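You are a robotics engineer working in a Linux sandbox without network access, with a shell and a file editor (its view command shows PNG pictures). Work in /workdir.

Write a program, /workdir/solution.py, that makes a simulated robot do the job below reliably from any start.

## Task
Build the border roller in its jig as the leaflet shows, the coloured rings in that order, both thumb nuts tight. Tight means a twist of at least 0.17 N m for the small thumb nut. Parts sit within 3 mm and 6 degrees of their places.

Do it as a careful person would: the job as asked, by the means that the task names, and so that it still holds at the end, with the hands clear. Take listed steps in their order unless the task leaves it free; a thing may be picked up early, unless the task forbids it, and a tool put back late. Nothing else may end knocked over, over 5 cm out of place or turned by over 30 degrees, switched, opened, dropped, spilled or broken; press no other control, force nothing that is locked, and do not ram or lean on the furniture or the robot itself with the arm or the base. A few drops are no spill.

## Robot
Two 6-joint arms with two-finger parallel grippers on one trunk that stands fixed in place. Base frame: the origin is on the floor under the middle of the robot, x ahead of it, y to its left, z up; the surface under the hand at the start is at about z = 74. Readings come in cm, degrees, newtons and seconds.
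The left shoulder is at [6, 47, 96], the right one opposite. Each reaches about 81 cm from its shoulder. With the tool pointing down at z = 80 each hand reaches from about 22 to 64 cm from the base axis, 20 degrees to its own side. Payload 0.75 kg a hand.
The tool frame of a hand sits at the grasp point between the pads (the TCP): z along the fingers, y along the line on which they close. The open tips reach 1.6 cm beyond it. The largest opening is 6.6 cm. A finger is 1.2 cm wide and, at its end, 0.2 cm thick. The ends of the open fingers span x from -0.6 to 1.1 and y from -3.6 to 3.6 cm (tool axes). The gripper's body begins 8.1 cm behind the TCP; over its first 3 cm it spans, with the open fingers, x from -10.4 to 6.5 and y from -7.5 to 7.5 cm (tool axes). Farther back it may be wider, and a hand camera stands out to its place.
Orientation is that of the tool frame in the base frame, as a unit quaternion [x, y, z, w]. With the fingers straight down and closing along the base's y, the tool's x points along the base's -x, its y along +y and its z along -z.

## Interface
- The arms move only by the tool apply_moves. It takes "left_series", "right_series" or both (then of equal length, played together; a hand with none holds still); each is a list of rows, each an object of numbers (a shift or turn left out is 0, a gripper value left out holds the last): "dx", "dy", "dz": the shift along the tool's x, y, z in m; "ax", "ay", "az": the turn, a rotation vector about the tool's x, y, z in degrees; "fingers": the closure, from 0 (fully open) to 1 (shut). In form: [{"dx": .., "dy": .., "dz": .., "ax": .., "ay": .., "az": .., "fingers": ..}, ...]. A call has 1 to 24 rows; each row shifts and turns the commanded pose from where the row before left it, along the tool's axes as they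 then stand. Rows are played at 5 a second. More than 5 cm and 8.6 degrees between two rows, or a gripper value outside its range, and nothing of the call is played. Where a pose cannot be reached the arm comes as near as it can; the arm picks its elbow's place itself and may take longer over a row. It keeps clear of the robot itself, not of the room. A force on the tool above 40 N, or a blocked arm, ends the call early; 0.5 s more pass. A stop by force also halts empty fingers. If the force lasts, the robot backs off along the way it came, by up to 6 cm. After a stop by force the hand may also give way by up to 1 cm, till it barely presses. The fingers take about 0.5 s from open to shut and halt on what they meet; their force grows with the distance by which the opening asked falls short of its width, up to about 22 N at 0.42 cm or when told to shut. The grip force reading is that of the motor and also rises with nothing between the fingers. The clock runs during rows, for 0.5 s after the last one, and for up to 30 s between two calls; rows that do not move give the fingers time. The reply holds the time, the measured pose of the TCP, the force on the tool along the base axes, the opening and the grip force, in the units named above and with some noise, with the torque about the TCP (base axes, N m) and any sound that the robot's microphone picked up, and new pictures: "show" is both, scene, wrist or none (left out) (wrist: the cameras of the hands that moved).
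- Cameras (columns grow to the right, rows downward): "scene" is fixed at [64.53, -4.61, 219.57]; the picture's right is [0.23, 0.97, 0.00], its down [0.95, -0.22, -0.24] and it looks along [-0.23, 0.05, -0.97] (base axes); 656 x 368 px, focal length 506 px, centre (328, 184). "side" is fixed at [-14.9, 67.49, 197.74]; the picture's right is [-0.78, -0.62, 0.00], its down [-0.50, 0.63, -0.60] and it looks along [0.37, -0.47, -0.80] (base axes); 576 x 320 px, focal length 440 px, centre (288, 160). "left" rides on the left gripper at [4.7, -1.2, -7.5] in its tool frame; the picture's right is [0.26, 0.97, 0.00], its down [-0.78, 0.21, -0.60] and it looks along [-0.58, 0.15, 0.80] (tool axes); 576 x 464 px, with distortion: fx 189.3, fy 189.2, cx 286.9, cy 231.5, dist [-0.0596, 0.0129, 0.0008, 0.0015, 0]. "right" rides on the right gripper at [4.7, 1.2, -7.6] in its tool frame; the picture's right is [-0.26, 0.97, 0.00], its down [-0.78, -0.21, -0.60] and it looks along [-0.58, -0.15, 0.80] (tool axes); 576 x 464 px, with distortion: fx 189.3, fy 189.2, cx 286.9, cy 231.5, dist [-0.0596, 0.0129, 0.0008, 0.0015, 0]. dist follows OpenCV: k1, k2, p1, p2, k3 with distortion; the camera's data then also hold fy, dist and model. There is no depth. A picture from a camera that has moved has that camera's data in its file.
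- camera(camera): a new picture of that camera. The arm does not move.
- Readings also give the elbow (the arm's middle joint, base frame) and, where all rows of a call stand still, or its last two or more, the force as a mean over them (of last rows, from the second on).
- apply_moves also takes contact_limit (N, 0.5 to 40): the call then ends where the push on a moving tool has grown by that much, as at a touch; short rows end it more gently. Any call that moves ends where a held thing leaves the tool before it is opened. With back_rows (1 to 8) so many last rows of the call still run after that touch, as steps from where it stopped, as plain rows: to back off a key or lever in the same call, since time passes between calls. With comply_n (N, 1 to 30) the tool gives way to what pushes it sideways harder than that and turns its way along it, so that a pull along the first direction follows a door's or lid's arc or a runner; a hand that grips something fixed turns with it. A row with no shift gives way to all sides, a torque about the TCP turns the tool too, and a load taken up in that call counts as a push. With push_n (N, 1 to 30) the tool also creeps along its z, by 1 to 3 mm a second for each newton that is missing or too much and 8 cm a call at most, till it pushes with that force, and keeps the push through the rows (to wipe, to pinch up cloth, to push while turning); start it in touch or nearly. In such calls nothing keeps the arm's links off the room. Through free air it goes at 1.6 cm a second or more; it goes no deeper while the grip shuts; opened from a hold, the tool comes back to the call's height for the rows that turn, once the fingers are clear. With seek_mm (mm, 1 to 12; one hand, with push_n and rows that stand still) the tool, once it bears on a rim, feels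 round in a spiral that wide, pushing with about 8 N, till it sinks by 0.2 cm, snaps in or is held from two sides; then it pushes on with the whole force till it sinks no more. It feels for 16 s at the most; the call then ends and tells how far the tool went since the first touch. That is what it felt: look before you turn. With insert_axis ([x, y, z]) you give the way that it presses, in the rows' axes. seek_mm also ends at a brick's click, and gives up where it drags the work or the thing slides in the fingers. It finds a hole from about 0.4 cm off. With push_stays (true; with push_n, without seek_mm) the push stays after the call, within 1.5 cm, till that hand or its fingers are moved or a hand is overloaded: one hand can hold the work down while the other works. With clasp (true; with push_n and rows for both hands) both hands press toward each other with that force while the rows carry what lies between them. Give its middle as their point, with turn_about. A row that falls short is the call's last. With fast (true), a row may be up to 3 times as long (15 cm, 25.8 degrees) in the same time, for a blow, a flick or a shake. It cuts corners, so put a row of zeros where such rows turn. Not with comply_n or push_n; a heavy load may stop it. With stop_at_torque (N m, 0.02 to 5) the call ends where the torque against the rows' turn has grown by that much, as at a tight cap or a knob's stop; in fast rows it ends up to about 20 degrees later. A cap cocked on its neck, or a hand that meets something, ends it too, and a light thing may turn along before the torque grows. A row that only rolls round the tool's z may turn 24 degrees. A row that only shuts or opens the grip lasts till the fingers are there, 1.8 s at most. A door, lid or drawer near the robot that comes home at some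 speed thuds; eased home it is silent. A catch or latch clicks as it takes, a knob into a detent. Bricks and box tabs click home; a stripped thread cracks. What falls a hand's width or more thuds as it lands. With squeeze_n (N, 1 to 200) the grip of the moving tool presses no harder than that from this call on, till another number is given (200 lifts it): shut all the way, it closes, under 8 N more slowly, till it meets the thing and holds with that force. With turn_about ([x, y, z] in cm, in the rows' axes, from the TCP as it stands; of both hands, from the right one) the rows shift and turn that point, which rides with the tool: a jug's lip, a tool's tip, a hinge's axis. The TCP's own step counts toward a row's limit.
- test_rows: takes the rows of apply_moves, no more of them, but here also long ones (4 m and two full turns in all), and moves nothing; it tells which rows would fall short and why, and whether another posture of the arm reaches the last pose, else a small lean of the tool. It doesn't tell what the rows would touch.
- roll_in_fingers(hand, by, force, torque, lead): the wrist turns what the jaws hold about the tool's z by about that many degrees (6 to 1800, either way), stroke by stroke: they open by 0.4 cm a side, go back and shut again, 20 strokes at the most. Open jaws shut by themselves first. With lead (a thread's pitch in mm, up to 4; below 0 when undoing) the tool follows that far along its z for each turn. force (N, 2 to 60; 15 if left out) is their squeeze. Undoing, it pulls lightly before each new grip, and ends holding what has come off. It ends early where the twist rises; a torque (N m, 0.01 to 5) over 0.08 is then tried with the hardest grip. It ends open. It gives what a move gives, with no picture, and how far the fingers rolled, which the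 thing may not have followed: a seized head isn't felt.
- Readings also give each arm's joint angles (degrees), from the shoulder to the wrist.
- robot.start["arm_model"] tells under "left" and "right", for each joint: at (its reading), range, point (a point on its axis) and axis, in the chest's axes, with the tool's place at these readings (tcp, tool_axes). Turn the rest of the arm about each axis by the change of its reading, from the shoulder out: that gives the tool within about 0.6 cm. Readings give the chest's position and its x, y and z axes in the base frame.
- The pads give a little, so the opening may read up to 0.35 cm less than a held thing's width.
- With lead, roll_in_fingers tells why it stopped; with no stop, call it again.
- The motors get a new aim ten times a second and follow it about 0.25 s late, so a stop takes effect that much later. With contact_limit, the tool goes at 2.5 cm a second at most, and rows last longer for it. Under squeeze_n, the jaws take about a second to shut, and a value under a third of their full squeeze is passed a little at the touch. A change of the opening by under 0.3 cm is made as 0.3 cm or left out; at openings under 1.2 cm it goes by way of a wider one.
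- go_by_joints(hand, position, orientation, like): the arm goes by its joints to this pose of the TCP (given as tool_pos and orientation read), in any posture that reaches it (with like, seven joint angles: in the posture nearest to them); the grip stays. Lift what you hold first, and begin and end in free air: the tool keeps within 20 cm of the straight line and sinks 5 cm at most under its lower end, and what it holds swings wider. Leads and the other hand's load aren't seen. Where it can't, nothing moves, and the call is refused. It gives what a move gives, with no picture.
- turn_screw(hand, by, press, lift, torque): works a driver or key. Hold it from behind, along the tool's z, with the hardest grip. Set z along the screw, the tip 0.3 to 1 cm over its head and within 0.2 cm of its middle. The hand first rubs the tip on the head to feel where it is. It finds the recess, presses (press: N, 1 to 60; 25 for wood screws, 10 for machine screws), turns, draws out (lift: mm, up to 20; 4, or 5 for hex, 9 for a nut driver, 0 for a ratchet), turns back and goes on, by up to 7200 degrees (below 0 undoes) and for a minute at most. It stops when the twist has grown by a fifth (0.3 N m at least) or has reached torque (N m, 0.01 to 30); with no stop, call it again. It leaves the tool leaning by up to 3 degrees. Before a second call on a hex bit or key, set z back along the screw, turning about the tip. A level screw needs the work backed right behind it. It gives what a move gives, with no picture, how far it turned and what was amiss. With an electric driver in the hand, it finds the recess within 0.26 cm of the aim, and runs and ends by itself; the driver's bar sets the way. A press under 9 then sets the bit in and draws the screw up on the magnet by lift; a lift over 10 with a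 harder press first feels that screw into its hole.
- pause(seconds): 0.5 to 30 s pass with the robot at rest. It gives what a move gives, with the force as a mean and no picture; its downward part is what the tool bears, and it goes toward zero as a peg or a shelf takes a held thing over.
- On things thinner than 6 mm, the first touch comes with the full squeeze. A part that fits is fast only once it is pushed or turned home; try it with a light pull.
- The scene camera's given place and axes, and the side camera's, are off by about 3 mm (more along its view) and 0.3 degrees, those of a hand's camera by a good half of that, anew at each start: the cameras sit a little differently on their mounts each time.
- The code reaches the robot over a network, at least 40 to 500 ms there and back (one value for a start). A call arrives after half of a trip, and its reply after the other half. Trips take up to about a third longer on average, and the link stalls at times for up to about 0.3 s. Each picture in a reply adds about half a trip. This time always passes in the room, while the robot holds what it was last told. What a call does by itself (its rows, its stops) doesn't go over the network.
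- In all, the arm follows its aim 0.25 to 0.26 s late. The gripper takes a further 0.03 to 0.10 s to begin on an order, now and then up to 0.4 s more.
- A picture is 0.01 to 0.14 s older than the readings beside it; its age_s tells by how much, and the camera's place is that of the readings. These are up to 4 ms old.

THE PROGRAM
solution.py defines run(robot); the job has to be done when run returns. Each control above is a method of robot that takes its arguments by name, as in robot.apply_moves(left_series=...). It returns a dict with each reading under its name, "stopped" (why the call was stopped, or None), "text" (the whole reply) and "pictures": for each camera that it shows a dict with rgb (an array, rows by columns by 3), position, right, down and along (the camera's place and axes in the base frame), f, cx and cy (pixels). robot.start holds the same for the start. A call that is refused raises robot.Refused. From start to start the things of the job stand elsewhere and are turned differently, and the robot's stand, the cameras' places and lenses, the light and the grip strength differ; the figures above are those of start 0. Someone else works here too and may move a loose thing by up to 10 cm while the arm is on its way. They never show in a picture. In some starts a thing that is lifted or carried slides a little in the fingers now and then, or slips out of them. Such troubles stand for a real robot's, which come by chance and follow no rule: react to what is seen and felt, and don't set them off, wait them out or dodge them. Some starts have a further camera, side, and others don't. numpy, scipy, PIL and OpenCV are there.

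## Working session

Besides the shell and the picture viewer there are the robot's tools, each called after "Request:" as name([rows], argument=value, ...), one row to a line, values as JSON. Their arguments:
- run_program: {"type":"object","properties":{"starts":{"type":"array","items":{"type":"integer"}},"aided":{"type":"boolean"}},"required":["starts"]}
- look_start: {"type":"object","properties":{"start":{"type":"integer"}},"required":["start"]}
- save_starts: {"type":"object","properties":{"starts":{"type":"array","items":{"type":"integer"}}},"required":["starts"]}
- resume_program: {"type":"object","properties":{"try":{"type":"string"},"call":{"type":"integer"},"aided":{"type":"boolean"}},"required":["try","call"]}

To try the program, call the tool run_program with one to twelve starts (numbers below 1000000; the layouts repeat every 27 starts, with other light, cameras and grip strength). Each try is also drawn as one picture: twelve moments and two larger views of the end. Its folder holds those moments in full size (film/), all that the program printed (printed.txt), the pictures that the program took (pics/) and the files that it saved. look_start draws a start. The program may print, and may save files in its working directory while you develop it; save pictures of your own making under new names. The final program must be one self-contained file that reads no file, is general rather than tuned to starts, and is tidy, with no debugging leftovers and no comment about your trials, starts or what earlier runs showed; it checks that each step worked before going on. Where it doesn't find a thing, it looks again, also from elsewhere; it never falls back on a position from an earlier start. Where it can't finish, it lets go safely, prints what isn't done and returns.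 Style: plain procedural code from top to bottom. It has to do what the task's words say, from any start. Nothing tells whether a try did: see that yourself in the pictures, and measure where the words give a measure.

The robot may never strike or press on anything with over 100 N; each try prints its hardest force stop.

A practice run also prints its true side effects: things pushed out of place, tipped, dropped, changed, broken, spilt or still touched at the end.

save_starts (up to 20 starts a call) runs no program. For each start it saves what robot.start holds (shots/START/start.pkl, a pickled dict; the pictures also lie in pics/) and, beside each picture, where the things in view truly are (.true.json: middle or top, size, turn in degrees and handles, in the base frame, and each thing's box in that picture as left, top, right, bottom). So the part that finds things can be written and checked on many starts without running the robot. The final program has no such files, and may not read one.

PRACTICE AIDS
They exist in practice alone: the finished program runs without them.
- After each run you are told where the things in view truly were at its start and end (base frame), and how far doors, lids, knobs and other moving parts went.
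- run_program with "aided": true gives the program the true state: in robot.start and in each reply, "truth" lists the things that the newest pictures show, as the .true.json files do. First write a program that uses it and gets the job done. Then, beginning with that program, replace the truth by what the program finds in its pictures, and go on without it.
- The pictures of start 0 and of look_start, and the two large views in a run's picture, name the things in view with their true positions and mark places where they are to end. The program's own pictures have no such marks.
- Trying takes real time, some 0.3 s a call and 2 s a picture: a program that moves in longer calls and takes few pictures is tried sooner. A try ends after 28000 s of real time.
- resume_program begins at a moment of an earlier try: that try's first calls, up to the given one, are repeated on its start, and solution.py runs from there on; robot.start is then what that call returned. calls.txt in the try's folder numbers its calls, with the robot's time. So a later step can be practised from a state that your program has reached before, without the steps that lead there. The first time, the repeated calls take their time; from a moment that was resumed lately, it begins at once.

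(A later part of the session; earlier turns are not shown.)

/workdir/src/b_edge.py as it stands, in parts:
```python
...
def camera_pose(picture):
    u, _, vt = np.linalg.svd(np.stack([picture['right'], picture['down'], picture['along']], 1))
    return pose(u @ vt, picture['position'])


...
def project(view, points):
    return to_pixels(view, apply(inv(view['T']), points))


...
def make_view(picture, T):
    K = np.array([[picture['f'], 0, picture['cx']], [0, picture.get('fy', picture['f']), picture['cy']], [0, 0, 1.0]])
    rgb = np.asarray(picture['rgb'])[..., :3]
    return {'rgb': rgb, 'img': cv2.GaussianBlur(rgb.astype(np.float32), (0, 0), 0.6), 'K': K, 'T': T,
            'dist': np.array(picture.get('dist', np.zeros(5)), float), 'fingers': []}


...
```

```bash
cd /workdir; cat src/b_edge.py; cat dev.py; cat src/x_survey.py
```

```text
# ---------------------------------------------------------------- cameras

def camera_pose(picture):
    u, _, vt = np.linalg.svd(np.stack([picture['right'], picture['down'], picture['along']], 1))
    return pose(u @ vt, picture['position'])


def to_pixels(view, c):
    """Pixels of points given in the camera's axes."""
    z = np.maximum(c[..., 2], 0.05)
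    x, y = c[..., 0] / z, c[..., 1] / z
    k1, k2, p1, p2, k3 = view['dist']
    r = np.minimum(x * x + y * y, 9.0)
    g = 1 + r * (k1 + r * (k2 + r * k3))
    x, y = x * g + 2 * p1 * x * y + p2 * (r + 2 * x * x), y * g + p1 * (r + 2 * y * y) + 2 * p2 * x * y
    return np.stack([x * view['K'][0, 0] + view['K'][0, 2], y * view['K'][1, 1] + view['K'][1, 2]], -1)


def project(view, points):
    return to_pixels(view, apply(inv(view['T']), points))


def in_picture(view, c, margin=4):
    uv = to_pixels(view, c)
    h, w = view['rgb'].shape[:2]
    inside = (uv[..., 0] > margin) & (uv[..., 0] < w - 1 - margin) & (uv[..., 1] > margin) & (uv[..., 1] < h - 1 - margin)
    return inside & (c[..., 2] > 1) & (np.hypot(c[..., 0], c[..., 1]) < 2.2 * c[..., 2])


def make_view(picture, T):
    K = np.array([[picture['f'], 0, picture['cx']], [0, picture.get('fy', picture['f']), picture['cy']], [0, 0, 1.0]])
    rgb = np.asarray(picture['rgb'])[..., :3]
    return {'rgb': rgb, 'img': cv2.GaussianBlur(rgb.astype(np.float32), (0, 0), 0.6), 'K': K, 'T': T,
            'dist': np.array(picture.get('dist', np.zeros(5)), float), 'fingers': []}


# ---------------------------------------------------------------- shapes and their edges

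def box(x, y, z, hole=False):
    """An upright box from its ranges in x, y and z."""
    r = np.array([x, y, z], float)
    return {'round': False, 'hole': hole, 'centre': r.mean(1), 'half': (r[:, 1] - r[:, 0]) / 2}


def cylinder(radius, z, at=(0, 0), hole=False):
    return {'round': True, 'hole': hole, 'centre': np.array([at[0], at[1], (z[0] + z[1]) / 2]),
            'half': np.array([radius, radius, (z[1] - z[0]) / 2])}


def crossing(shape, start, way, grow):
    """From where to where the lines start + t * way run inside a shape that is grown by a margin."""
    o, half = start - shape['centre'], shape['half'] + grow
    way = np.where(np.abs(way) < 1e-9, 1e-9, way)
    a, b = (-half - o) / way, (half - o) / way
    t0, t1 = np.minimum(a, b), np.maximum(a, b)
    if not shape['round']:
        return t0.max(1), t1.min(1)
    A, B = (way[:, :2] ** 2).sum(1), (o[:, :2] * way[:, :2]).sum(1)
    disc = B * B - A * ((o[:, :2] ** 2).sum(1) - half[0] ** 2)
    root = np.sqrt(np.maximum(disc, 0))
    return np.maximum((-B - root) / A, t0[:, 2]), np.where(disc > 0, np.minimum((-B + root) / A, t1[:, 2]), -1e9)


def blocked(shapes, points, eye, grow):
    """Which lines of sight from points to the eye a body hides; all in the body's axes."""
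    way = eye - points
    holes = [crossing(s, points, way, 0.02) for s in shapes if s['hole']] if grow < 0 else []
    hidden = np.zeros(len(points), bool)
    for shape in shapes:
        if not shape['hole']:
            t0, t1 = crossing(shape, points, way, grow)
            t0, t1 = np.maximum(t0, 0), np.minimum(t1, 1)
            hit = t1 > t0
            for h0, h1 in holes:
                hit &= ~((h0 <= t0) & (h1 >= t1))
            hidden |= hit
    return hidden


def behind_fingers(view, c):
    """Which points, given in the camera's axes, the fingers of its hand hide."""
    hidden = np.zeros(len(c), bool)
    for planes in view['fingers']:
        slope = c @ planes[:, :3].T
        t = -planes[:, 3] / np.where(np.abs(slope) < 1e-9, 1e-9, slope)
        hidden |= np.where(slope < 0, t, 0).max(1) < np.where(slope > 0, t, 1).min(1).clip(max=1)
    return hidden


def outline(shapes, eye, spacing):
    """Points and directions along all edges of a body as an eye would meet them."""
    points, ways = [], []

    def line(a, b):
        length = np.linalg.norm(b - a)
        end = min(0.3, 0.8 * spacing / length)
        t = np.linspace(end, 1 - end, int(np.clip(length / spacing, 1, 60)))
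        points.append(a + t[:, None] * (b - a))
        ways.append(np.tile((b - a) / length, (len(t), 1)))
    for shape in shapes:
        c, h = shape['centre'], shape['half']
        if shape['round']:
            a = np.linspace(0, 2 * np.pi, int(np.clip(2 * np.pi * h[0] / spacing, 10, 90)), endpoint=False)
            for z in (-h[2], h[2]):
                points.append(c + np.c_[h[0] * np.cos(a), h[0] * np.sin(a), np.full(len(a), z)])
                ways.append(np.c_[-np.sin(a), np.cos(a), 0 * a])
            d = (eye - c)[:2]
            if not shape['hole'] and np.linalg.norm(d) > 1.05 * h[0]:
                for a in np.arctan2(d[1], d[0]) + np.array([-1, 1]) * np.arccos(h[0] / np.linalg.norm(d)):
                    rim = c + h[0] * np.array([np.cos(a), np.sin(a), 0])
                    line(rim - h[2] * EZ, rim + h[2] * EZ)
        else:
            for k in range(3):
                for a, b in ((1, 1), (1, -1), (-1, 1), (-1, -1)):
                    middle = c + np.roll([0, a, b], k) * h
                    line(middle - h * np.eye(3)[k], middle + h * np.eye(3)[k])
    return np.concatenate(points), np.concatenate(ways)


def visible_edges(view, shapes, Z, others=(), pixels=3.0):
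    """Edge points of a body at the pose Z in the camera's axes that the camera sees: points, pixels, normals."""
    eye = inv(Z)[:3, 3]
    nearest = min(np.linalg.norm(eye - s['centre']) for s in shapes)
    points, ways = outline(shapes, eye, pixels * nearest / view['K'][0, 0])
    c = apply(Z, points)
    seen = in_picture(view, c) & ~blocked(shapes, points, eye, -0.015) & ~behind_fingers(view, c)
    for other, at in others:
        back = inv(at)
        seen &= ~blocked(other, apply(back, c), back[:3, 3], -0.015)
    points, ways, c = points[seen], ways[seen], c[seen]
    uv = to_pixels(view, c)
    along = unit(to_pixels(view, c + 0.01 * ways @ Z[:3, :3].T) - uv)
    return points, uv, along[:, ::-1] * [1, -1]


def contrast_profiles(view, uv, normals, reach):
    """Strength of the colour step across each edge point, at offsets of half a pixel."""
    offsets = np.arange(-reach - 1, reach + 1.01, 0.5)
    along = normals[:, ::-1] * [1, -1]
    colour = 0
    for t in (-1, 0, 1):
        at = (uv[:, None] + offsets[None, :, None] * normals[:, None] + t * along[:, None]).astype(np.float32)
        colour = colour + cv2.remap(view['img'], at[..., 0], at[..., 1], cv2.INTER_CUBIC, borderMode=cv2.BORDER_REPLICATE) / 3
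    step = colour[:, 2:] - colour[:, :-2]
    grey = step.mean(-1, keepdims=True)
    return offsets[1:-1], np.linalg.norm(grey + 2 * (step - grey), axis=-1)


def find_edges(view, uv, normals, reach):
    """Offset of the likeliest edge along each normal, and how far it can be trusted."""
    offsets, strength = contrast_profiles(view, uv, normals, reach)
    peak = (strength[:, 1:-1] >= strength[:, :-2]) & (strength[:, 1:-1] > strength[:, 2:])
    merit = np.sqrt(strength[:, 1:-1]) * np.exp(-0.5 * (offsets[1:-1] / (0.7 * reach)) ** 2) * peak
    i, k = np.argmax(merit, 1) + 1, np.arange(len(uv))
    a, b, c = strength[k, i - 1], strength[k, i], strength[k, i + 1]
    offset = offsets[i] + 0.5 * np.clip(0.5 * (a - c) / np.minimum(a - 2 * b + c, -1e-6), -1, 1)
    gap = uv[None] - uv[:, None]
    across = np.abs(np.einsum('ijk,ik->ij', gap, normals))
    beside = np.abs(np.einsum('ijk,ik->ij', gap, normals[:, ::-1] * [1, -1]))
    crowded = ((across > 0.7) & (across < 2.8) & (beside < 2.0) & (np.abs(normals @ normals.T) > 0.8)).any(1)
    return offset, peak.any(1) * b ** 2 / (b ** 2 + 25) * np.where(crowded, 0.3, 1.0)

import pickle,sys,json,glob,time
for _f in ['a_kin','b_edge']+[x for x in ['c_see'] if glob.glob(f'/workdir/src/{x}.py')]: exec(open(f'/workdir/src/{_f}.py').read())
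from scipy.optimize import least_squares
np.set_printoptions(linewidth=200,suppress=True,precision=2)
def save(n,im): cv2.imwrite('/workdir/v/'+n+'.png',im[:,:,::-1])
def grid(ims,cols):
    H=max(i.shape[0] for i in ims);W=max(i.shape[1] for i in ims)
    ims=[cv2.copyMakeBorder(i,0,H-i.shape[0],0,W-i.shape[1],0) for i in ims]
    while len(ims)%cols: ims.append(ims[0]*0)
    return np.vstack([np.hstack(ims[r:r+cols]) for r in range(0,len(ims),cols)])
def zoom(view,uvs,size=400,centre=None,half=None,label='',gamma=0.75):
    if not isinstance(uvs,list): uvs=[uvs]
    al=np.concatenate(uvs)
    if centre is None: centre=(al.min(0)+al.max(0))/2
    if half is None: half=max((al.max(0)-al.min(0)).max()/2+10,20)
    sc=size/2/half
    A=np.array([[sc,0,size/2-sc*centre[0]],[0,sc,size/2-sc*centre[1]]])
    im=cv2.warpAffine(view['rgb'],A,(size,size),flags=cv2.INTER_CUBIC)
    im=(255*(im/255.)**gamma).astype(np.uint8)
    for uv,col in zip(uvs,[(0,255,0),(255,0,255),(0,255,255),(255,255,0),(255,128,0)]*4):
        for u,v in uv@A[:,:2].T+A[:,2]:
            if abs(u)<3000 and abs(v)<3000: cv2.circle(im,(int(round(u)),int(round(v))),1,col,-1)
    cv2.putText(im,str(label),(3,13),0,0.45,(255,255,0),1)
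    return im
import pickle
def run(robot):
    log = []
    C = {}
    Q = {}
    def sync(h, T):
        r = robot.go_by_joints(hand=h, position=list(T[:3, 3]), orientation=list(Rotation.from_matrix(T[:3, :3]).as_quat()))
        C[h] = T
        Q[h] = read_joints(h, r)
    def go(h, T, show=None, tag='', fingers=None):
        q0, q1 = ik(h, C[h]), ik(h, T)
        if q1 is None or np.any(q1 < JOINT_LOW) or np.any(q1 > JOINT_HIGH):
            print('skip', tag, q1); return
        T0 = C[h]
        rv = rotvec(T0[:3, :3].T @ T[:3, :3])
        n = int(max(1, np.ceil(np.linalg.norm(T[:3, 3] - T0[:3, 3]) / 3.0), np.ceil(np.linalg.norm(rv) / 7)))
        rows = []
        for k in range(1, n + 1):
            N = pose(T0[:3, :3] @ rot(rv, k / n), T0[:3, 3] + (T[:3, 3] - T0[:3, 3]) * k / n)
            D = inv(C[h]) @ N
            row = dict(zip(['dx', 'dy', 'dz', 'ax', 'ay', 'az'], list(D[:3, 3] / 100) + list(rotvec(D[:3, :3]))))
            if fingers is not None: row['fingers'] = fingers
            rows.append(row)
            qprev = ik(h, C[h])
            C[h] = N
        rows += [{'dx': 0.0}] * (1 if fingers is None else 4)
        while rows:
            part, rows = rows[:24], rows[24:]
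            kw = {h + '_series': part}
            if show and not rows: kw['show'] = show
            r = robot.apply_moves(**kw)
        log.append(dict(tag=tag, hand=h, qc=q1, dq=q1 - qprev, q0=Q[h], q=read_joints(h, r), r=r))
        Q[h] = log[-1]['q']
        if r['stopped']: print(tag, r['stopped'])
    def shot(h, tag):
        r = robot.apply_moves(**{h + '_series': [{'dx': 0.0}], 'show': 'wrist'})
        log.append(dict(tag=tag, hand=h, q=read_joints(h, r) if h in SIDE else None, r=r))
    tr = robot.start['truth']
    tr = tr['things'] if isinstance(tr, dict) else tr
    at = lambda n, k=0: np.array([t for t in tr if n in t['name']][k]['centre'])
    ax = at('frame') * [1, 1, 0] + [0, 7.0, 88.2]
    P = lambda p, hd, ln: pose(leaning(hd, ln), p)
    sync('right', P([34, -28, 104], 30, 10))
    sync('left', P([34, 20, 104], -30, 10))
    L, R = 'left', 'right'
    go(L, P([40, 22, 96], -30, 0), 'both', 'ov')
    go(L, P([36, 8, 96], -10, 0), 'wrist', 'ov')
    go(L, P([42, 12, 96], -80, 10), 'wrist', 'ov')
    go(L, P(ax + [0, 0, 6], -45, 30), 'wrist', 'fr')
    go(L, P(ax + [0, 0, 3], -45, 30), 'wrist', 'fr')
    go(L, P(ax + [0, 0, 3], -10, 30), 'wrist', 'fr')
    go(L, P(ax + [0, 0, 3], -85, 30), 'wrist', 'fr')
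    go(L, P(ax + [0, 0, 3], -45, 30), None, 'fr')
    go(R, P(ax + [-9, -9, 3], 30, 35), 'wrist', 'obs')
    go(R, P(ax + [-7, -8, 6], 45, 20), 'wrist', 'obs')
    go(L, P(ax + [-3, 3, 6], -45, 30), None, 'fr', fingers=0.6)
    shot(R, 'obs'); shot(L, 'fing')
    go(L, P(ax + [-3, 3, 6], -45, 30), 'wrist', 'fing', fingers=1.0)
    shot(R, 'obs')
    go(L, P(ax + [-3, 3, 6], -90, 0), None, 'fr', fingers=0.0)
    shot(R, 'obs')
    go(R, P([34, -20, 100], 30, 10), 'wrist', 'ov')
    c = at('core')
    go(L, P(c + [0, 0, 16], -35, 10), None, 'core')
    go(L, P(c + [1, -1, 8], -35, 0), 'wrist', 'core')
    go(L, P(c + [0, 0, 8], -35, 30), 'wrist', 'core')
    go(L, P(c + [0, 0, 16], -35, 10), None, 'core')
    for n, k in [('red', 1), ('yellow', 0), ('black', 0), ('bush', 0)]:
        c = at(n, k)
        hd = np.degrees(np.arctan2(c[1] - 47, c[0] - 6))
        go(L, P(c + [0, 0, 17], hd, 0), None, n)
        go(L, P(c + [0, 0, 7], hd, 0), 'wrist', n)
        go(L, P(c + rot(EZ, hd) @ [4, 0, 4], hd, 0), 'wrist', n)
        go(L, P(c + [0, 0, 4], hd, 30), 'wrist', n)
        go(L, P(c + [0, 0, 17], hd, 0), None, n)
    go(L, P([30, 30, 100], -30, 0), None, '')
    for n, k in [('nut', 0), ('red', 0), ('green', 0), ('plate', 0), ('disc', 0)]:
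        c = at(n, k)
        hd = np.degrees(np.arctan2(c[1] + 47, c[0] - 6))
        go(R, P(c + [0, 0, 17], hd, 0), None, n)
        go(R, P(c + [0, 0, 7], hd, 0), 'wrist', n)
        go(R, P(c + rot(EZ, hd) @ [4, 0, 4.5], hd, 0), 'wrist', n)
        go(R, P(c + [0, 0, 4], hd, 25), 'wrist', n)
        go(R, P(c + [0, 0, 17], hd, 0), None, n)
    go(R, P([34, -28, 100], 30, 10), 'both', 'ov')
    pickle.dump((tr, log), open('log.pkl', 'wb'))
```

```bash
cd /workdir; cat t1.py; cat t2.py; cat t6.py; cat off.py
```

```text
exec(open('off.py').read())
tr,log=pickle.load(open('runs/009_start0/log.pkl','rb'))
pics=[(e,e['r']['pictures'][e['hand']]) for e in log if e['hand'] in e['r'].get('pictures',{})]
masks={}
for h in SIDE:
    st=np.stack([p['rgb'].max(-1) for e,p in pics if e['hand']==h])
    masks[h]=cv2.dilate((np.percentile(st,85,axis=0)<60).astype(np.uint8),np.ones((9,9),np.uint8))
def scene(tr):
    L=[]
    for t in tr:
        T=pose(rot(EZ,t['yaw']),t['centre']); z=t['size'][2]/2
        if 'ring' in t['name'] or 'disc' in t['name']: m=cat([circle(t['size'][0]/2-(0.05 if 'ring' in t['name'] else 0),z,24),rect(1.03,1.03,z,4,0.2)])
        elif 'bush' in t['name']: m=cat([circle(1.1,z,16),circle(.5,z,8)])
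        elif 'nut' in t['name']: m=circle(1.17,z,16)
        elif 'board' in t['name']: m=rect(40,16,74.9-76,50,0.01)
        else: continue
        L.append((apply(T,m[0]),m[1]@T[:3,:3].T))
    return cat(L)
out=[];ims=[]
for e,p in pics:
    P,D=scene(tr)
    T0=camT(p); h=e['hand']
    f=p['rgb'].astype(np.float32)
    lg=np.log(f+8); ch=lg-0.7*lg.mean(-1,keepdims=True); ch=cv2.GaussianBlur(ch,(0,0),1.0)
    gx,gy=cv2.Sobel(ch,-1,1,0)/8,cv2.Sobel(ch,-1,0,1)/8
    def obs(T):
        uv=project(p,T,P); t=unit(project(p,T,P+0.01*D)-uv); n=t[:,::-1]*[1,-1]
        c=apply(inv(T),P)
        ok=(c[:,2]>2)&(uv[:,0]>3)&(uv[:,0]<572)&(uv[:,1]>3)&(uv[:,1]<460)&(np.hypot(c[:,0],c[:,1])<2.4*c[:,2])
        ok[ok]&=masks[h][uv[ok,1].astype(int),uv[ok,0].astype(int)]==0
        return uv,n,ok
    # orientation-channel cost maps
    ang=np.arange(8)*np.pi/8
    E=[np.minimum(np.linalg.norm(gx*np.cos(a)+gy*np.sin(a),axis=-1),0.05)*(1-masks[h]) for a in ang]
    wr=links(h,e['q'])[1]
    rng=np.random.default_rng(0)
    def poseof(v):
        R=rot(v[3:],1); tcp=fk(h,e['q'])[:3,3]
        return pose(R@T0[:3,:3],tcp+v[:3]+R@(T0[:3,3]-tcp))
    mu=np.zeros(6) if not out or out[-1]['hand']!=h else out[-1]['v'].copy()*0.7; sd=np.array([.7,.7,.7,3,3,3])
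    for sg in [5,4,3,2,2,1.5,1]:
        B=np.stack([cv2.GaussianBlur(x,(0,0),sg)-cv2.GaussianBlur(x,(0,0),sg*4) for x in E])
        V=mu+sd*rng.standard_normal((400,6)); sc=[]
        for v in V:
            uv,n,ok=obs(poseof(v)); k=np.round(np.arctan2(n[ok,1],n[ok,0])/np.pi*8).astype(int)%8
            sc.append(B[k,np.round(uv[ok,1]).astype(int),np.round(uv[ok,0]).astype(int)].sum())
        el=V[np.argsort(sc)[-25:]]; mu=el.mean(0); sd=el.std(0)*1.1+0.02
    v=mu
    for K in [5,3,2,2]:
        uv,n,ok=obs(poseof(v)); d,w=edges(ch,uv[ok],n[ok],K); tgt=uv[ok]+d[:,None]*n[ok]; good=w>0.02
        fun=lambda v:np.r_[(((project(p,poseof(v),P[ok])-tgt)*n[ok]).sum(1))[good],v*0.1]
        s=least_squares(fun,v,loss='cauchy',f_scale=0.7); v=s.x
    T=poseof(v)
    inl=(np.abs(s.fun)<1).sum()
    out.append(dict(hand=h,q=e['q'],v=v,T=T,p=p,tag=e['tag'],inl=inl))
    Rt=fk(h,e['q'])[:3,:3]
    print(len(out)-1,h[0],e['tag'][:4].ljust(4),np.round(e['q']).astype(int),'dp',v[:3],'dr',v[3:],'tool',Rt.T@v[3:],inl,ok.sum())
    uv,n,ok=obs(T); ims.append(cv2.resize(draw(p,uv[ok],1),None,fx=.55,fy=.55,interpolation=cv2.INTER_AREA))
pickle.dump(out,open('loc0.pkl','wb'))
save('a',grid(ims,6))
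exec(open('off.py').read())
out=pickle.load(open('loc0.pkl','rb'))
def feats(h,q):
    e,w,T=links(h,q); s=shoulder(h); u=unit((w-s)*[1,1,0]); t=T[:3,3]
    xe,xw,xt=(e-s)@u,(w-s)@u,(t-s)@u
    return xe,xw,xt
for h in SIDE:
    D=[o for i,o in enumerate(out) if o['hand']==h and o['inl']>100 and i not in (27,30)]
    M=inv(fk(h,D[0]['q']))@camT(D[0]['p']); print(h,'mount',M[:3,3],M[:3,:3].round(3).tolist())
    for mode in range(4):
        def model(x,o):
            xe,xw,xt=feats(h,o['q']); dq=x[:6].copy()
            if mode>=2:
                dq[1]+=x[12]*(xw-45)/10; dq[2]+=x[13]*(xw-xe-25)/10; dq[4]+=x[14]*(xt-xw)/10
            T=fk(h,o['q']+dq)
            if mode>=1: T=T@pose(rot(x[9:12],1),x[6:9])
            if mode>=3: T=pose(rot(x[18:21],1),x[15:18]+shoulder(h))@shifted(T,-shoulder(h))
            return T@inv(fk(h,o['q']))@camT(o['p'])
        def fun(x):
            r=[]
            for o in D:
                T=model(x,o); r+=list((T[:3,3]-o['T'][:3,3])*10)+list(rotvec(T[:3,:3]@o['T'][:3,:3].T)*3)
            return np.r_[r,x*0.03]
        s=least_squares(fun,np.zeros(21),loss='soft_l1')
        r=s.fun[:-21].reshape(-1,6)/[10,10,10,3,3,3]
        print(mode,s.x,'rms',r.std(0))
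    print(r)
exec(open('dev.py').read())
from scipy.spatial import ConvexHull
out=pickle.load(open('loc0.pkl','rb'))
tr,log=pickle.load(open('runs/009_start0/log.pkl','rb'))
pics=[e for e in log if e['hand'] in e['r'].get('pictures',{})]
FING=np.array([[x,y,z] for x,z,t in [(-0.3,1.75,0.4),(1.0,1.75,0.4),(3.2,-5.2,2.5),(3.2,-8,2.5),(-1.3,-8,2.5),(-1.3,-5.8,2.5)] for y in (-0.1,t)])
def view(i):
    o=out[i]; v=make_view(o['p'],o['T']); M=inv(fk(o['hand'],o['q']))@camera_pose(o['p']); w=pics[i]['r'][o['hand']+'_width']
    v['fingers']=[ConvexHull(apply(inv(M),(FING+[0,w/2,0])*[1,s,1])).equations for s in (1,-1)]
    return v
def fitdims(build,x0,T0,idx,names,posefree=0.03,label='',fixed=()):
    V=[view(i) for i in idx]; x=np.array(x0,float); n=len(x)
    full=np.r_[x,np.zeros(6+6*len(V))]
    def Zof(f,k):
        T=T0@pose(rot(f[n+3:n+6],1),f[n:n+3]); d=f[n+6+6*k:n+12+6*k]
        return inv(V[k]['T'])@T@pose(rot(d[3:],1),d[:3])
    for reach in [5,3,2,2,2]:
        D=[]
        for k,v in enumerate(V):
            sh=build(full[:n]); Z=Zof(full,k)
            P,uv,nr=visible_edges(v,sh,Z)
            off,w=find_edges(v,uv,nr,reach)
            # owner shape: relative coords
            own=np.argmin([np.abs((np.abs(P-s['centre'])/s['half']).max(1)-1)+ (np.abs(np.hypot(*((P-s['centre'])[:,:2].T))/s['half'][0]-1) if s['round'] else np.abs(np.sort(np.abs(P-s['centre'])/s['half'],1)[:,1]-1)) for s in sh],0)
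            rel=(P-np.array([s['centre'] for s in sh])[own])/np.array([s['half'] for s in sh])[own]
            D.append((own,rel,uv+off[:,None]*nr,nr,w))
        def fun(f):
            sh=build(f[:n]); C=np.array([s['centre'] for s in sh]);H=np.array([s['half'] for s in sh]); r=[]
            for k,(own,rel,t,nr,w) in enumerate(D):
                e=((to_pixels(V[k],apply(Zof(f,k),C[own]+rel*H[own]))-t)*nr).sum(1)
                r.append(np.sign(e)*np.sqrt(w*np.log1p((e/0.5)**2)))
            pr=(f[:n]-x)/0.3
            for j in fixed: pr[j]*=1000
            return np.concatenate(r+[pr,f[n:n+6]/[.3,.3,.02,1,1,3],(f[n+6:].reshape(-1,6)/([posefree]*3+[posefree*3]*3)).ravel()])
        full=least_squares(fun,full,max_nfev=15).x
    print(label,{a:round(float(b),3) for a,b in zip(names,full)},full[n:n+6])
    return [zoom(v,visible_edges(v,build(full[:n]),Zof(full,k))[1],320,label=label) for k,v in enumerate(V)]
def Tof(n,k=0):
    t=[t for t in tr if n in t['name']][k]; return pose(rot(EZ,t['yaw']),t['centre'][:2]+[74.9])
ring=lambda x:[cylinder(x[0],(0,x[1])),box((-x[2],x[2]),(-x[2],x[2]),(0,x[1]),True)]
bush=lambda x:[cylinder(x[0],(0,x[1])),cylinder(x[2],(0,x[1]),hole=True)]
ims=[]
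if __name__=='__main__':
  for n,k,idx,x in [('red',1,[16,17,2,5],[2.7,1,1.03]),('red',0,[28,29,7,8,26],[2.7,1,1.03]),('yellow',0,[19,20,21,22],[2.7,1,1.03]),('black',0,[21,22,20,19],[2.7,.8,1.03]),('green',0,[31,32,14],[2.7,1.6,1.03]),('disc',0,[34,36,37],[2.2,.8,1.03])]:
    ims+=fitdims(ring,x,Tof(n,k),idx,['r','h','a'],0.1,n,[1])[:2]
  ims+=fitdims(bush,[1.1,.8,.5],Tof('bush',0),[23,24,0,1],['r','h','a'],0.06,'bush',[1])[:1]
  ims+=fitdims(bush,[1.1,.8,.5],Tof('bush',1),[25,26,27],['r','h','a'],0.06,'bush',[1])[1:2]
  ims+=fitdims(bush,[1.17,1.4,.3],Tof('nut',0),[25,26,27,7,29],['r','h','a'],0.06,'nut',[1])[1:3]
  core=lambda x:[cylinder(x[0],(0,x[1])),box((-x[2],x[2]),(-x[2],x[2]),(x[1],x[3])),cylinder(x[4],(0,x[3]),hole=True)]
  ims+=fitdims(core,[2.2,.5,.95,8.5,.5],Tof('core'),[15,17,3,4,2,16],['r','fl','a','h','bore'],0.06,'core',[3])[:4]
  plate=lambda x:[box((-x[0],x[0]),(-x[1],x[1]),(0.8,0.8+x[2])),cylinder(x[3],(.8,.8+x[2]),(x[4],0),True),cylinder(x[5],(.8,.8+x[2]),(x[6],0),True)]
  ims+=fitdims(plate,[3.8,1.5,.6,.38,2.3,.38,-2.3],Tof('plate'),[34,33,7,8,25],['l','w','h','r1','x1','r2','x2'],0.06,'plate',[2])[:1]
  frame=lambda x:[box((-x[0],x[0]),(x[1],x[2]),(0,x[3])),box((-x[0],x[0]),(x[2],x[4]),(0,x[5])),cylinder(x[6],(x[5],x[3])),cylinder(x[7],(x[3],x[8])),cylinder(x[7],(x[3],x[8]),(0,x[9]))]
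  ims+=fitdims(frame,[1.5,-5.7,-3.5,10.8,1.5,.6,.45,.29,13.1,-4.6],pose(rot(EX,1.6),[44.5,8.15,75.05]),[3,4,5,6,7,10],['hx','p0','p1','H','end','base','rod','thr','top','stud'],0.05,'frame')[1:4]
  save('a',grid(ims,6))
import pickle,sys
exec(open('/workdir/src/a_kin.py').read())
from scipy.optimize import least_squares
np.set_printoptions(linewidth=200,suppress=True,precision=2)
def camT(p):
    R=np.stack([p['right'],p['down'],p['along']],1); u,_,vt=np.linalg.svd(R)
    return pose(u@vt,p['position'])
def project(p,T,pts):
    c=apply(inv(T),pts); z=np.maximum(c[...,2],0.05)
    x,y=c[...,0]/z,c[...,1]/z
    if 'dist' in p:
        k1,k2,p1,p2,k3=p['dist']; r=np.minimum(x*x+y*y,9)
        g=1+k1*r+k2*r*r+k3*r**3
        x,y=x*g+2*p1*x*y+p2*(r+2*x*x),y*g+p1*(r+2*y*y)+2*p2*x*y
    return np.stack([x*p['f']+p['cx'],y*p.get('fy',p['f'])+p['cy']],-1)
def rays(p,T,uv):
    K=np.array([[p['f'],0,p['cx']],[0,p.get('fy',p['f']),p['cy']],[0,0,1]])
    n=cv2.undistortPointsIter(np.asarray(uv,float).reshape(-1,1,2),K,np.array(p.get('dist',np.zeros(5)),float),None,None,(3,30,1e-6)).reshape(-1,2)
    return np.c_[n,np.ones(len(n))]@T[:3,:3].T
def nudge(T,v):
    return pose(rot(v[3:6],1)@T[:3,:3],T[:3,3]+v[:3])
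def circle(r,z,n=48):
    a=np.arange(n)*2*np.pi/n
    return np.c_[r*np.cos(a),r*np.sin(a),np.full(n,z)],np.c_[-np.sin(a),np.cos(a),np.zeros(n)]
def seg(a,b,n,m=0.12):
    a,b=np.array(a,float),np.array(b,float)
    t=np.linspace(m,1-m,n)[:,None]
    return a+(b-a)*t,np.tile(unit(b-a),(n,1))
def poly(c,n,m=0.12):
    return cat([seg(c[i],c[(i+1)%len(c)],n,m) for i in range(len(c))])
def rect(x,y,z,n,m=0.12):
    return poly([[x,y,z],[-x,y,z],[-x,-y,z],[x,-y,z]],n,m)
def cat(L):
    return tuple(np.concatenate(x) for x in zip(*L))
def edges(img,uv,nrm,K,step=0.5):
    s=np.arange(-K-1,K+1.01,step)
    tan=nrm[:,::-1]*[1,-1]
    P=0
    for t in (-1,0,1):
        g=(uv[:,None]+s[None,:,None]*nrm[:,None]+t*tan[:,None]).astype(np.float32)
        P=P+cv2.remap(img,g[...,0],g[...,1],cv2.INTER_CUBIC,borderMode=cv2.BORDER_REPLICATE)/3
    G=np.linalg.norm(P[:,2:]-P[:,:-2],axis=-1); s=s[1:-1]
    W=G*np.exp(-0.5*(s/(K*0.8))**2)
    pk=(G[:,1:-1]>=G[:,:-2])&(G[:,1:-1]>G[:,2:])
    i=np.argmax(W[:,1:-1]*pk,1)+1; k=np.arange(len(uv))
    a,b,c=G[k,i-1],G[k,i],G[k,i+1]
    d=s[i]+step*np.clip(0.5*(a-c)/np.minimum(a-2*b+c,-1e-6),-1,1)
    return d,b*pk.any(1)
def draw(p,uv,sc=2,col=(0,255,0),im=None,box=None):
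    if im is None: im=cv2.resize(p['rgb'],None,fx=sc,fy=sc,interpolation=cv2.INTER_CUBIC)
    for u,v in uv:
        if abs(u)<2000 and abs(v)<2000: cv2.circle(im,(int(round((u+.5)*sc-.5)),int(round((v+.5)*sc-.5))),1,col,-1)
    return im
def save(n,im): cv2.imwrite('/workdir/v/'+n+'.png',im[:,:,::-1])
def grid(ims,cols):
    H=max(i.shape[0] for i in ims);W=max(i.shape[1] for i in ims)
    ims=[cv2.copyMakeBorder(i,0,H-i.shape[0],0,W-i.shape[1],0) for i in ims]
    while len(ims)%cols: ims.append(ims[0]*0)
    return np.vstack([np.hstack(ims[r:r+cols]) for r in range(0,len(ims),cols)])
```

View /workdir/start0/pics/000_scene.png

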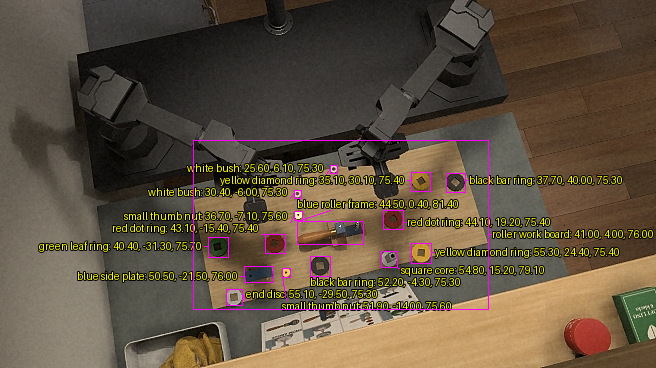

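```bash
cd /workdir; ls runs/009_start0 runs/009_start0/pics | head -80; cat shots/0/pics/000_scene.true.json | head -c 3500; ls v
```

```text
runs/009_start0:
calls.txt
film
film.png
log.pkl
pics
printed.txt
solution.py

runs/009_start0/pics:
000_left.json
000_left.png
000_right.json
000_right.png
000_scene.json
000_scene.png
000_side.json
000_side.png
003_left.json
003_left.png
003_scene.json
003_scene.png
004_left.json
004_left.png
005_left.json
005_left.png
007_left.json
007_left.png
008_left.json
008_left.png
009_left.json
009_left.png
011_left.json
011_left.png
014_right.json
014_right.png
015_right.json
015_right.png
018_right.json
018_right.png
019_left.json
019_left.png
020_left.json
020_left.png
021_right.json
021_right.png
024_right.json
024_right.png
025_right.json
025_right.png
028_left.json
028_left.png
031_left.json
031_left.png
033_left.json
033_left.png
034_left.json
034_left.png
038_left.json
038_left.png
039_left.json
039_left.png
043_left.json
043_left.png
045_left.json
045_left.png
049_left.json
049_left.png
050_left.json
050_left.png
055_right.json
055_right.png
057_right.json
057_right.png
058_right.json
058_right.png
062_right.json
062_right.png
063_right.json
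063_right.png
{"time_s": 0.0, "things": [{"name": "white bush", "centre": [25.6, 6.1, 75.3], "size": [2.2, 2.2, 0.8], "yaw": 26.0, "tilt": 0, "foot_top_z": [74.9, 75.7], "box": [330, 165, 337, 173]}, {"name": "square core", "centre": [54.8, 15.2, 79.1], "size": [4.4, 4.4, 8.5], "yaw": -169.0, "tilt": 0, "foot_top_z": [74.9, 83.4], "box": [381, 251, 397, 267]}, {"name": "black bar ring", "centre": [37.7, 40.0, 75.3], "size": [5.5, 5.5, 0.8], "yaw": -55.0, "tilt": 0, "foot_top_z": [74.9, 75.7], "box": [446, 173, 465, 192]}, {"name": "red dot ring", "centre": [43.1, -15.4, 75.4], "size": [5.5, 5.5, 1.0], "yaw": 57.0, "tilt": 0, "foot_top_z": [74.9, 75.9], "box": [265, 234, 285, 253]}, {"name": "yellow diamond ring", "centre": [35.1, 30.1, 75.4], "size": [5.5, 5.5, 1.0], "yaw": -162.0, "tilt": 0, "foot_top_z": [74.9, 75.9], "box": [411, 172, 430, 191]}, {"name": "green leaf ring", "centre": [40.4, -31.3, 75.7], "size": [5.5, 5.5, 1.6], "yaw": -88.0, "tilt": 0, "foot_top_z": [74.9, 76.5], "box": [208, 237, 228, 257]}, {"name": "yellow diamond ring", "centre": [55.3, 24.4, 75.4], "size": [5.5, 5.5, 1.0], "yaw": 161.0, "tilt": 0, "foot_top_z": [74.9, 75.9], "box": [411, 243, 431, 263]}, {"name": "red dot ring", "centre": [44.1, 19.2, 75.4], "size": [5.5, 5.5, 1.0], "yaw": 109.0, "tilt": 0, "foot_top_z": [74.9, 75.9], "box": [383, 210, 403, 229]}, {"name": "black bar ring", "centre": [52.2, -4.3, 75.3], "size": [5.5, 5.5, 0.8], "yaw": -5.0, "tilt": 0, "foot_top_z": [74.9, 75.7], "box": [310, 256, 330, 276]}, {"name": "end disc", "centre": [55.1, -29.5, 75.3], "size": [4.4, 4.4, 0.8], "yaw": -5.0, "tilt": 0, "foot_top_z": [74.9, 75.7], "box": [226, 289, 242, 305]}, {"name": "white bush", "centre": [30.4, -6.0, 75.3], "size": [2.2, 2.2, 0.8], "yaw": 118.0, "tilt": 0, "foot_top_z":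 [74.9, 75.7], "box": [294, 190, 301, 198]}, {"name": "blue side plate", "centre": [50.5, -21.5, 76.0], "size": [7.6, 3.0, 0.6], "yaw": -90.0, "tilt": 0, "foot_top_z": [75.7, 76.3], "box": [244, 266, 273, 282]}, {"name": "small thumb nut", "centre": [36.7, -7.1, 75.6], "size": [2.4, 2.4, 1.4], "yaw": 26.0, "tilt": 0, "foot_top_z": [74.9, 76.3], "box": [294, 211, 302, 220]}, {"name": "small thumb nut", "centre": [51.9, -14.0, 75.6], "size": [2.4, 2.4, 1.4], "yaw": -4.0, "tilt": 0, "foot_top_z": [74.9, 76.3], "box": [282, 268, 290, 277]}, {"name": "blue roller frame", "centre": [44.5, 0.4, 81.4], "size": [18.3, 3.0, 13.1], "yaw": -90.0, "tilt": 2, "foot_top_z": [74.6, 88.2], "box": [297, 221, 363, 244]}, {"name": "roller work board", "centre": [41.0, 4.0, 76.0], "size": [80.0, 32.0, 4.1], "yaw": -90.0, "tilt": 0, "foot_top_z": [74.0, 78.1], "box": [193, 140, 488, 309]}]}a.png
leaf0.png
leaf1.png
scenes0.png
scenes1.png
scenes2.png
```

```bash
cd /workdir; P=runs/009_start0/pics; python mos.py v/a.png 3 1 $P/003_left.png $P/008_left.png $P/009_left.png $P/011_left.png $P/014_right.png $P/034_left.png; cat mos.py
```

```text
import sys,cv2,numpy as np
# usage: mos.py out cols scale files...
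out,cols,sc=sys.argv[1],int(sys.argv[2]),float(sys.argv[3])
ims=[]
for f in sys.argv[4:]:
    crop=None
    if ':' in f: f,c=f.split(':'); crop=[int(v) for v in c.split(',')]
    im=cv2.imread(f)
    if crop: im=im[crop[1]:crop[3],crop[0]:crop[2]]
    im=cv2.resize(im,None,fx=sc,fy=sc,interpolation=cv2.INTER_CUBIC if sc>1 else cv2.INTER_AREA)
    cv2.putText(im,f.split('/')[-1][:-4],(4,16),0,0.5,(0,255,255),1)
    ims.append(im)
H=max(i.shape[0] for i in ims);W=max(i.shape[1] for i in ims)
ims=[cv2.copyMakeBorder(i,0,H-i.shape[0],0,W-i.shape[1],0) for i in ims]
while len(ims)%cols: ims.append(ims[0]*0)
cv2.imwrite(out,np.vstack([np.hstack(ims[r:r+cols]) for r in range(0,len(ims),cols)]))
```

View /workdir/v/a.png

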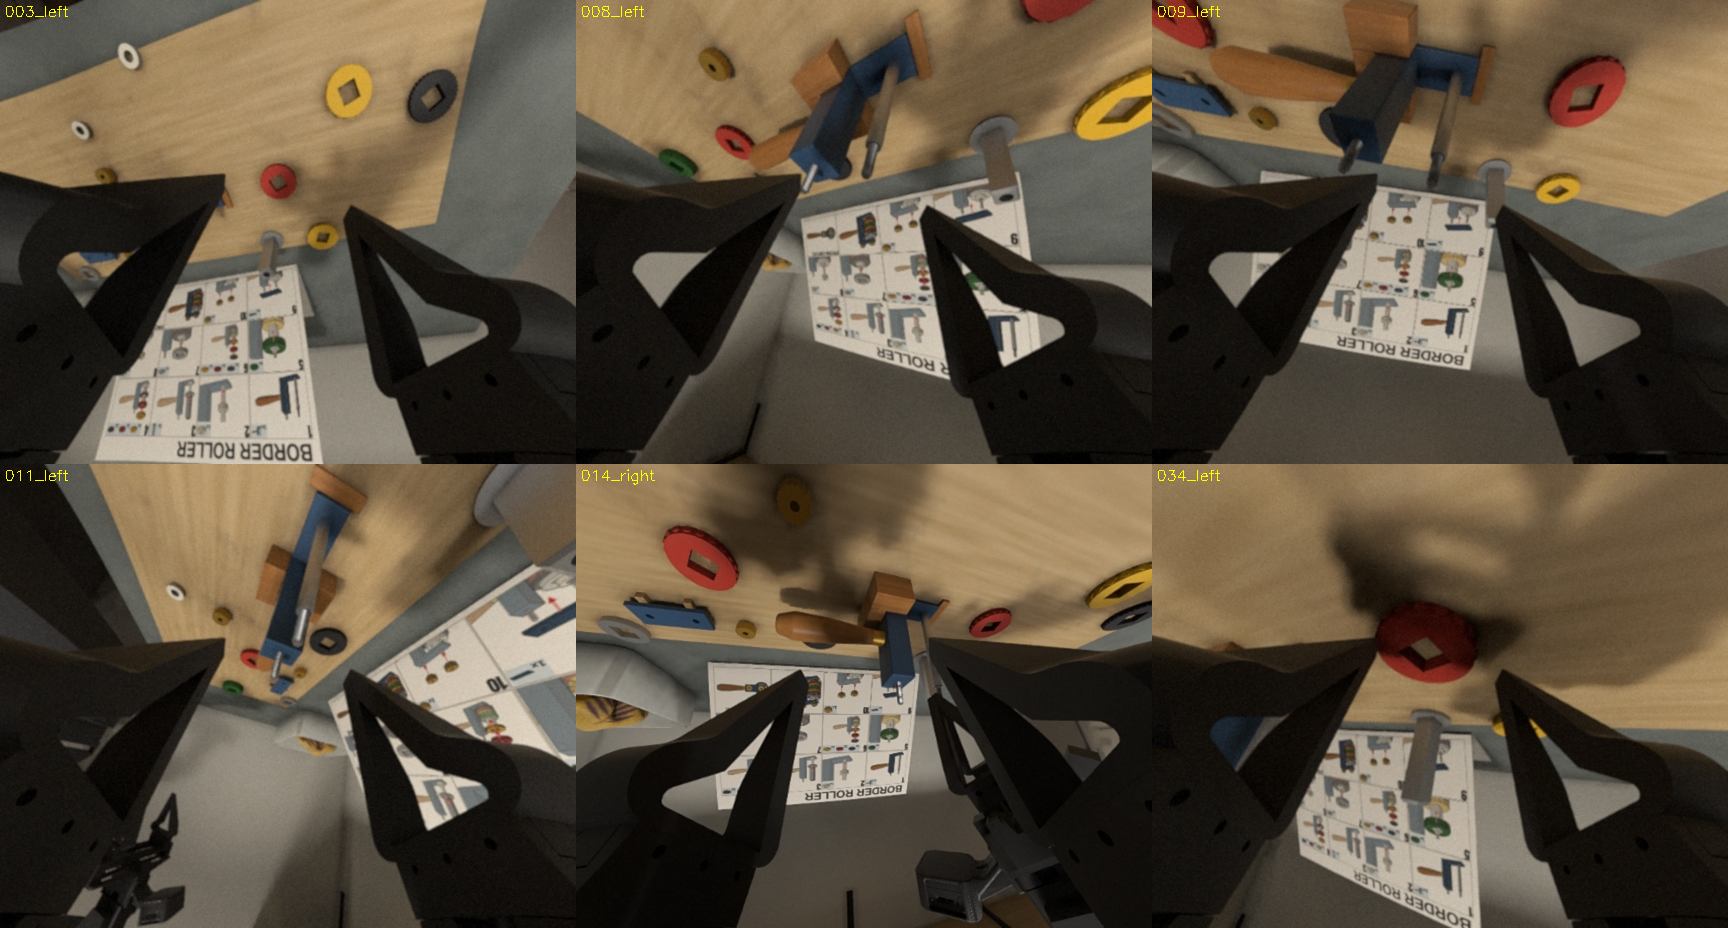

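```bash
cd /workdir; cat > t8.py <<'EOF'
exec(open('dev.py').read())
st={}
for s in range(27):
    S0=pickle.load(open(f'shots/{s}/start.pkl','rb'))
    p=S0['pictures']['scene']; v=make_view(p,camera_pose(p))
    tr=json.load(open(f'shots/{s}/pics/000_scene.true.json'))['things']
    b=[t for t in tr if 'board' in t['name']][0]['centre']
    def samp(P):
        uv=project(v,P).astype(np.float32)
        return cv2.remap(v['rgb'].astype(np.float32),uv[:,None,0],uv[:,None,1],cv2.INTER_LINEAR)[:,0]
    g=np.array([[b[0]+x,b[1]+y,74.9] for x in range(-14,15,2) for y in range(-38,39,2)])
    wood=np.median(samp(g),0)
    st.setdefault('wood',[]).append(wood)
    g=np.array([[b[0]+x,b[1]+y,74.] for x in range(-14,15,2) for y in (-42,42)])
    st.setdefault('table',[]).append(np.log(np.median(samp(g),0)/wood))
    for t in tr:
        n=t['name']
        if 'board' in n or 'frame' in n: continue
        r={'ring':1.9,'disc':1.7,'bush':.75,'nut':.7,'core':1.7,'plate':.8}[n.split()[-1]]
        z=t['foot_top_z'][1] if 'core' not in n else 75.4
        a=np.arange(16)*np.pi/8
        best=None
        for dx in np.arange(-.6,.61,.15):
          for dy in np.arange(-.6,.61,.15):
            c=samp(np.c_[t['centre'][0]+dx+r*np.cos(a),t['centre'][1]+dy+r*np.sin(a),np.full(16,z)])
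            d=np.linalg.norm(np.log((c+3)/wood),axis=1).mean()
            if best is None or d>best[0]: best=(d,np.median(c,0))
        st.setdefault(n,[]).append(np.log((best[1]+3)/wood))
for n,x in st.items():
    x=np.array(x)
    if n!='wood': x=np.c_[x[:,1],x[:,0]-x[:,1],x[:,2]-x[:,1]]
    print(n.ljust(20),*[np.percentile(x[:,k],[0,10,50,90,100]) for k in range(3)])
EOF
python t8.py; python mos.py v/a.png 3 1 shots/{3,4,9,13,20,25}/pics/000_scene.png
```

```text
wood                 [115.13 137.76 158.21 186.54 226.76] [ 97.22 113.44 133.98 159.71 197.02] [ 71.35  80.81  93.55 122.73 143.02]
table                [-0.82 -0.47 -0.3  -0.22 -0.19] [-0.29 -0.22 -0.2  -0.18 -0.15] [0.14 0.22 0.26 0.28 0.29]
white bush           [-1.92 -0.53  0.44  0.57  0.63] [-0.2  -0.18 -0.14 -0.11 -0.  ] [-0.14  0.14  0.23  0.28  0.32]
square core          [-0.93 -0.33 -0.13  0.14  0.27] [-0.17 -0.16 -0.13 -0.05 -0.02] [0.04 0.13 0.23 0.32 0.34]
black bar ring       [-1.78 -1.24 -0.82 -0.67 -0.32] [-0.24 -0.16 -0.12 -0.07  0.  ] [0.1  0.17 0.23 0.28 0.32]
red dot ring         [-1.21 -1.12 -0.78 -0.54 -0.36] [-0.17 -0.05  0.65  0.75  0.82] [-0.08  0.01  0.11  0.26  0.32]
yellow diamond ring  [-1.14 -0.5   0.12  0.29  0.44] [-0.2  -0.11  0.03  0.07  0.09] [-0.98 -0.78 -0.63  0.05  0.29]
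green leaf ring      [-1.44 -1.15 -0.63 -0.2  -0.03] [-0.64 -0.6  -0.51 -0.17 -0.12] [-0.45 -0.39 -0.22  0.26  0.31]
end disc             [-1.16 -0.61 -0.28  0.21  0.58] [-0.19 -0.17 -0.11 -0.06 -0.04] [-0.02  0.06  0.21  0.28  0.32]
blue side plate      [-1.07 -0.9  -0.68 -0.47 -0.38] [-0.54 -0.53 -0.49 -0.3  -0.16] [0.31 0.41 0.57 0.6  0.62]
small thumb nut      [-1.39 -0.48 -0.2   0.2   0.73] [-0.25 -0.11  0.06  0.1   0.15] [-0.56 -0.48 -0.37  0.04  0.3 ]
```

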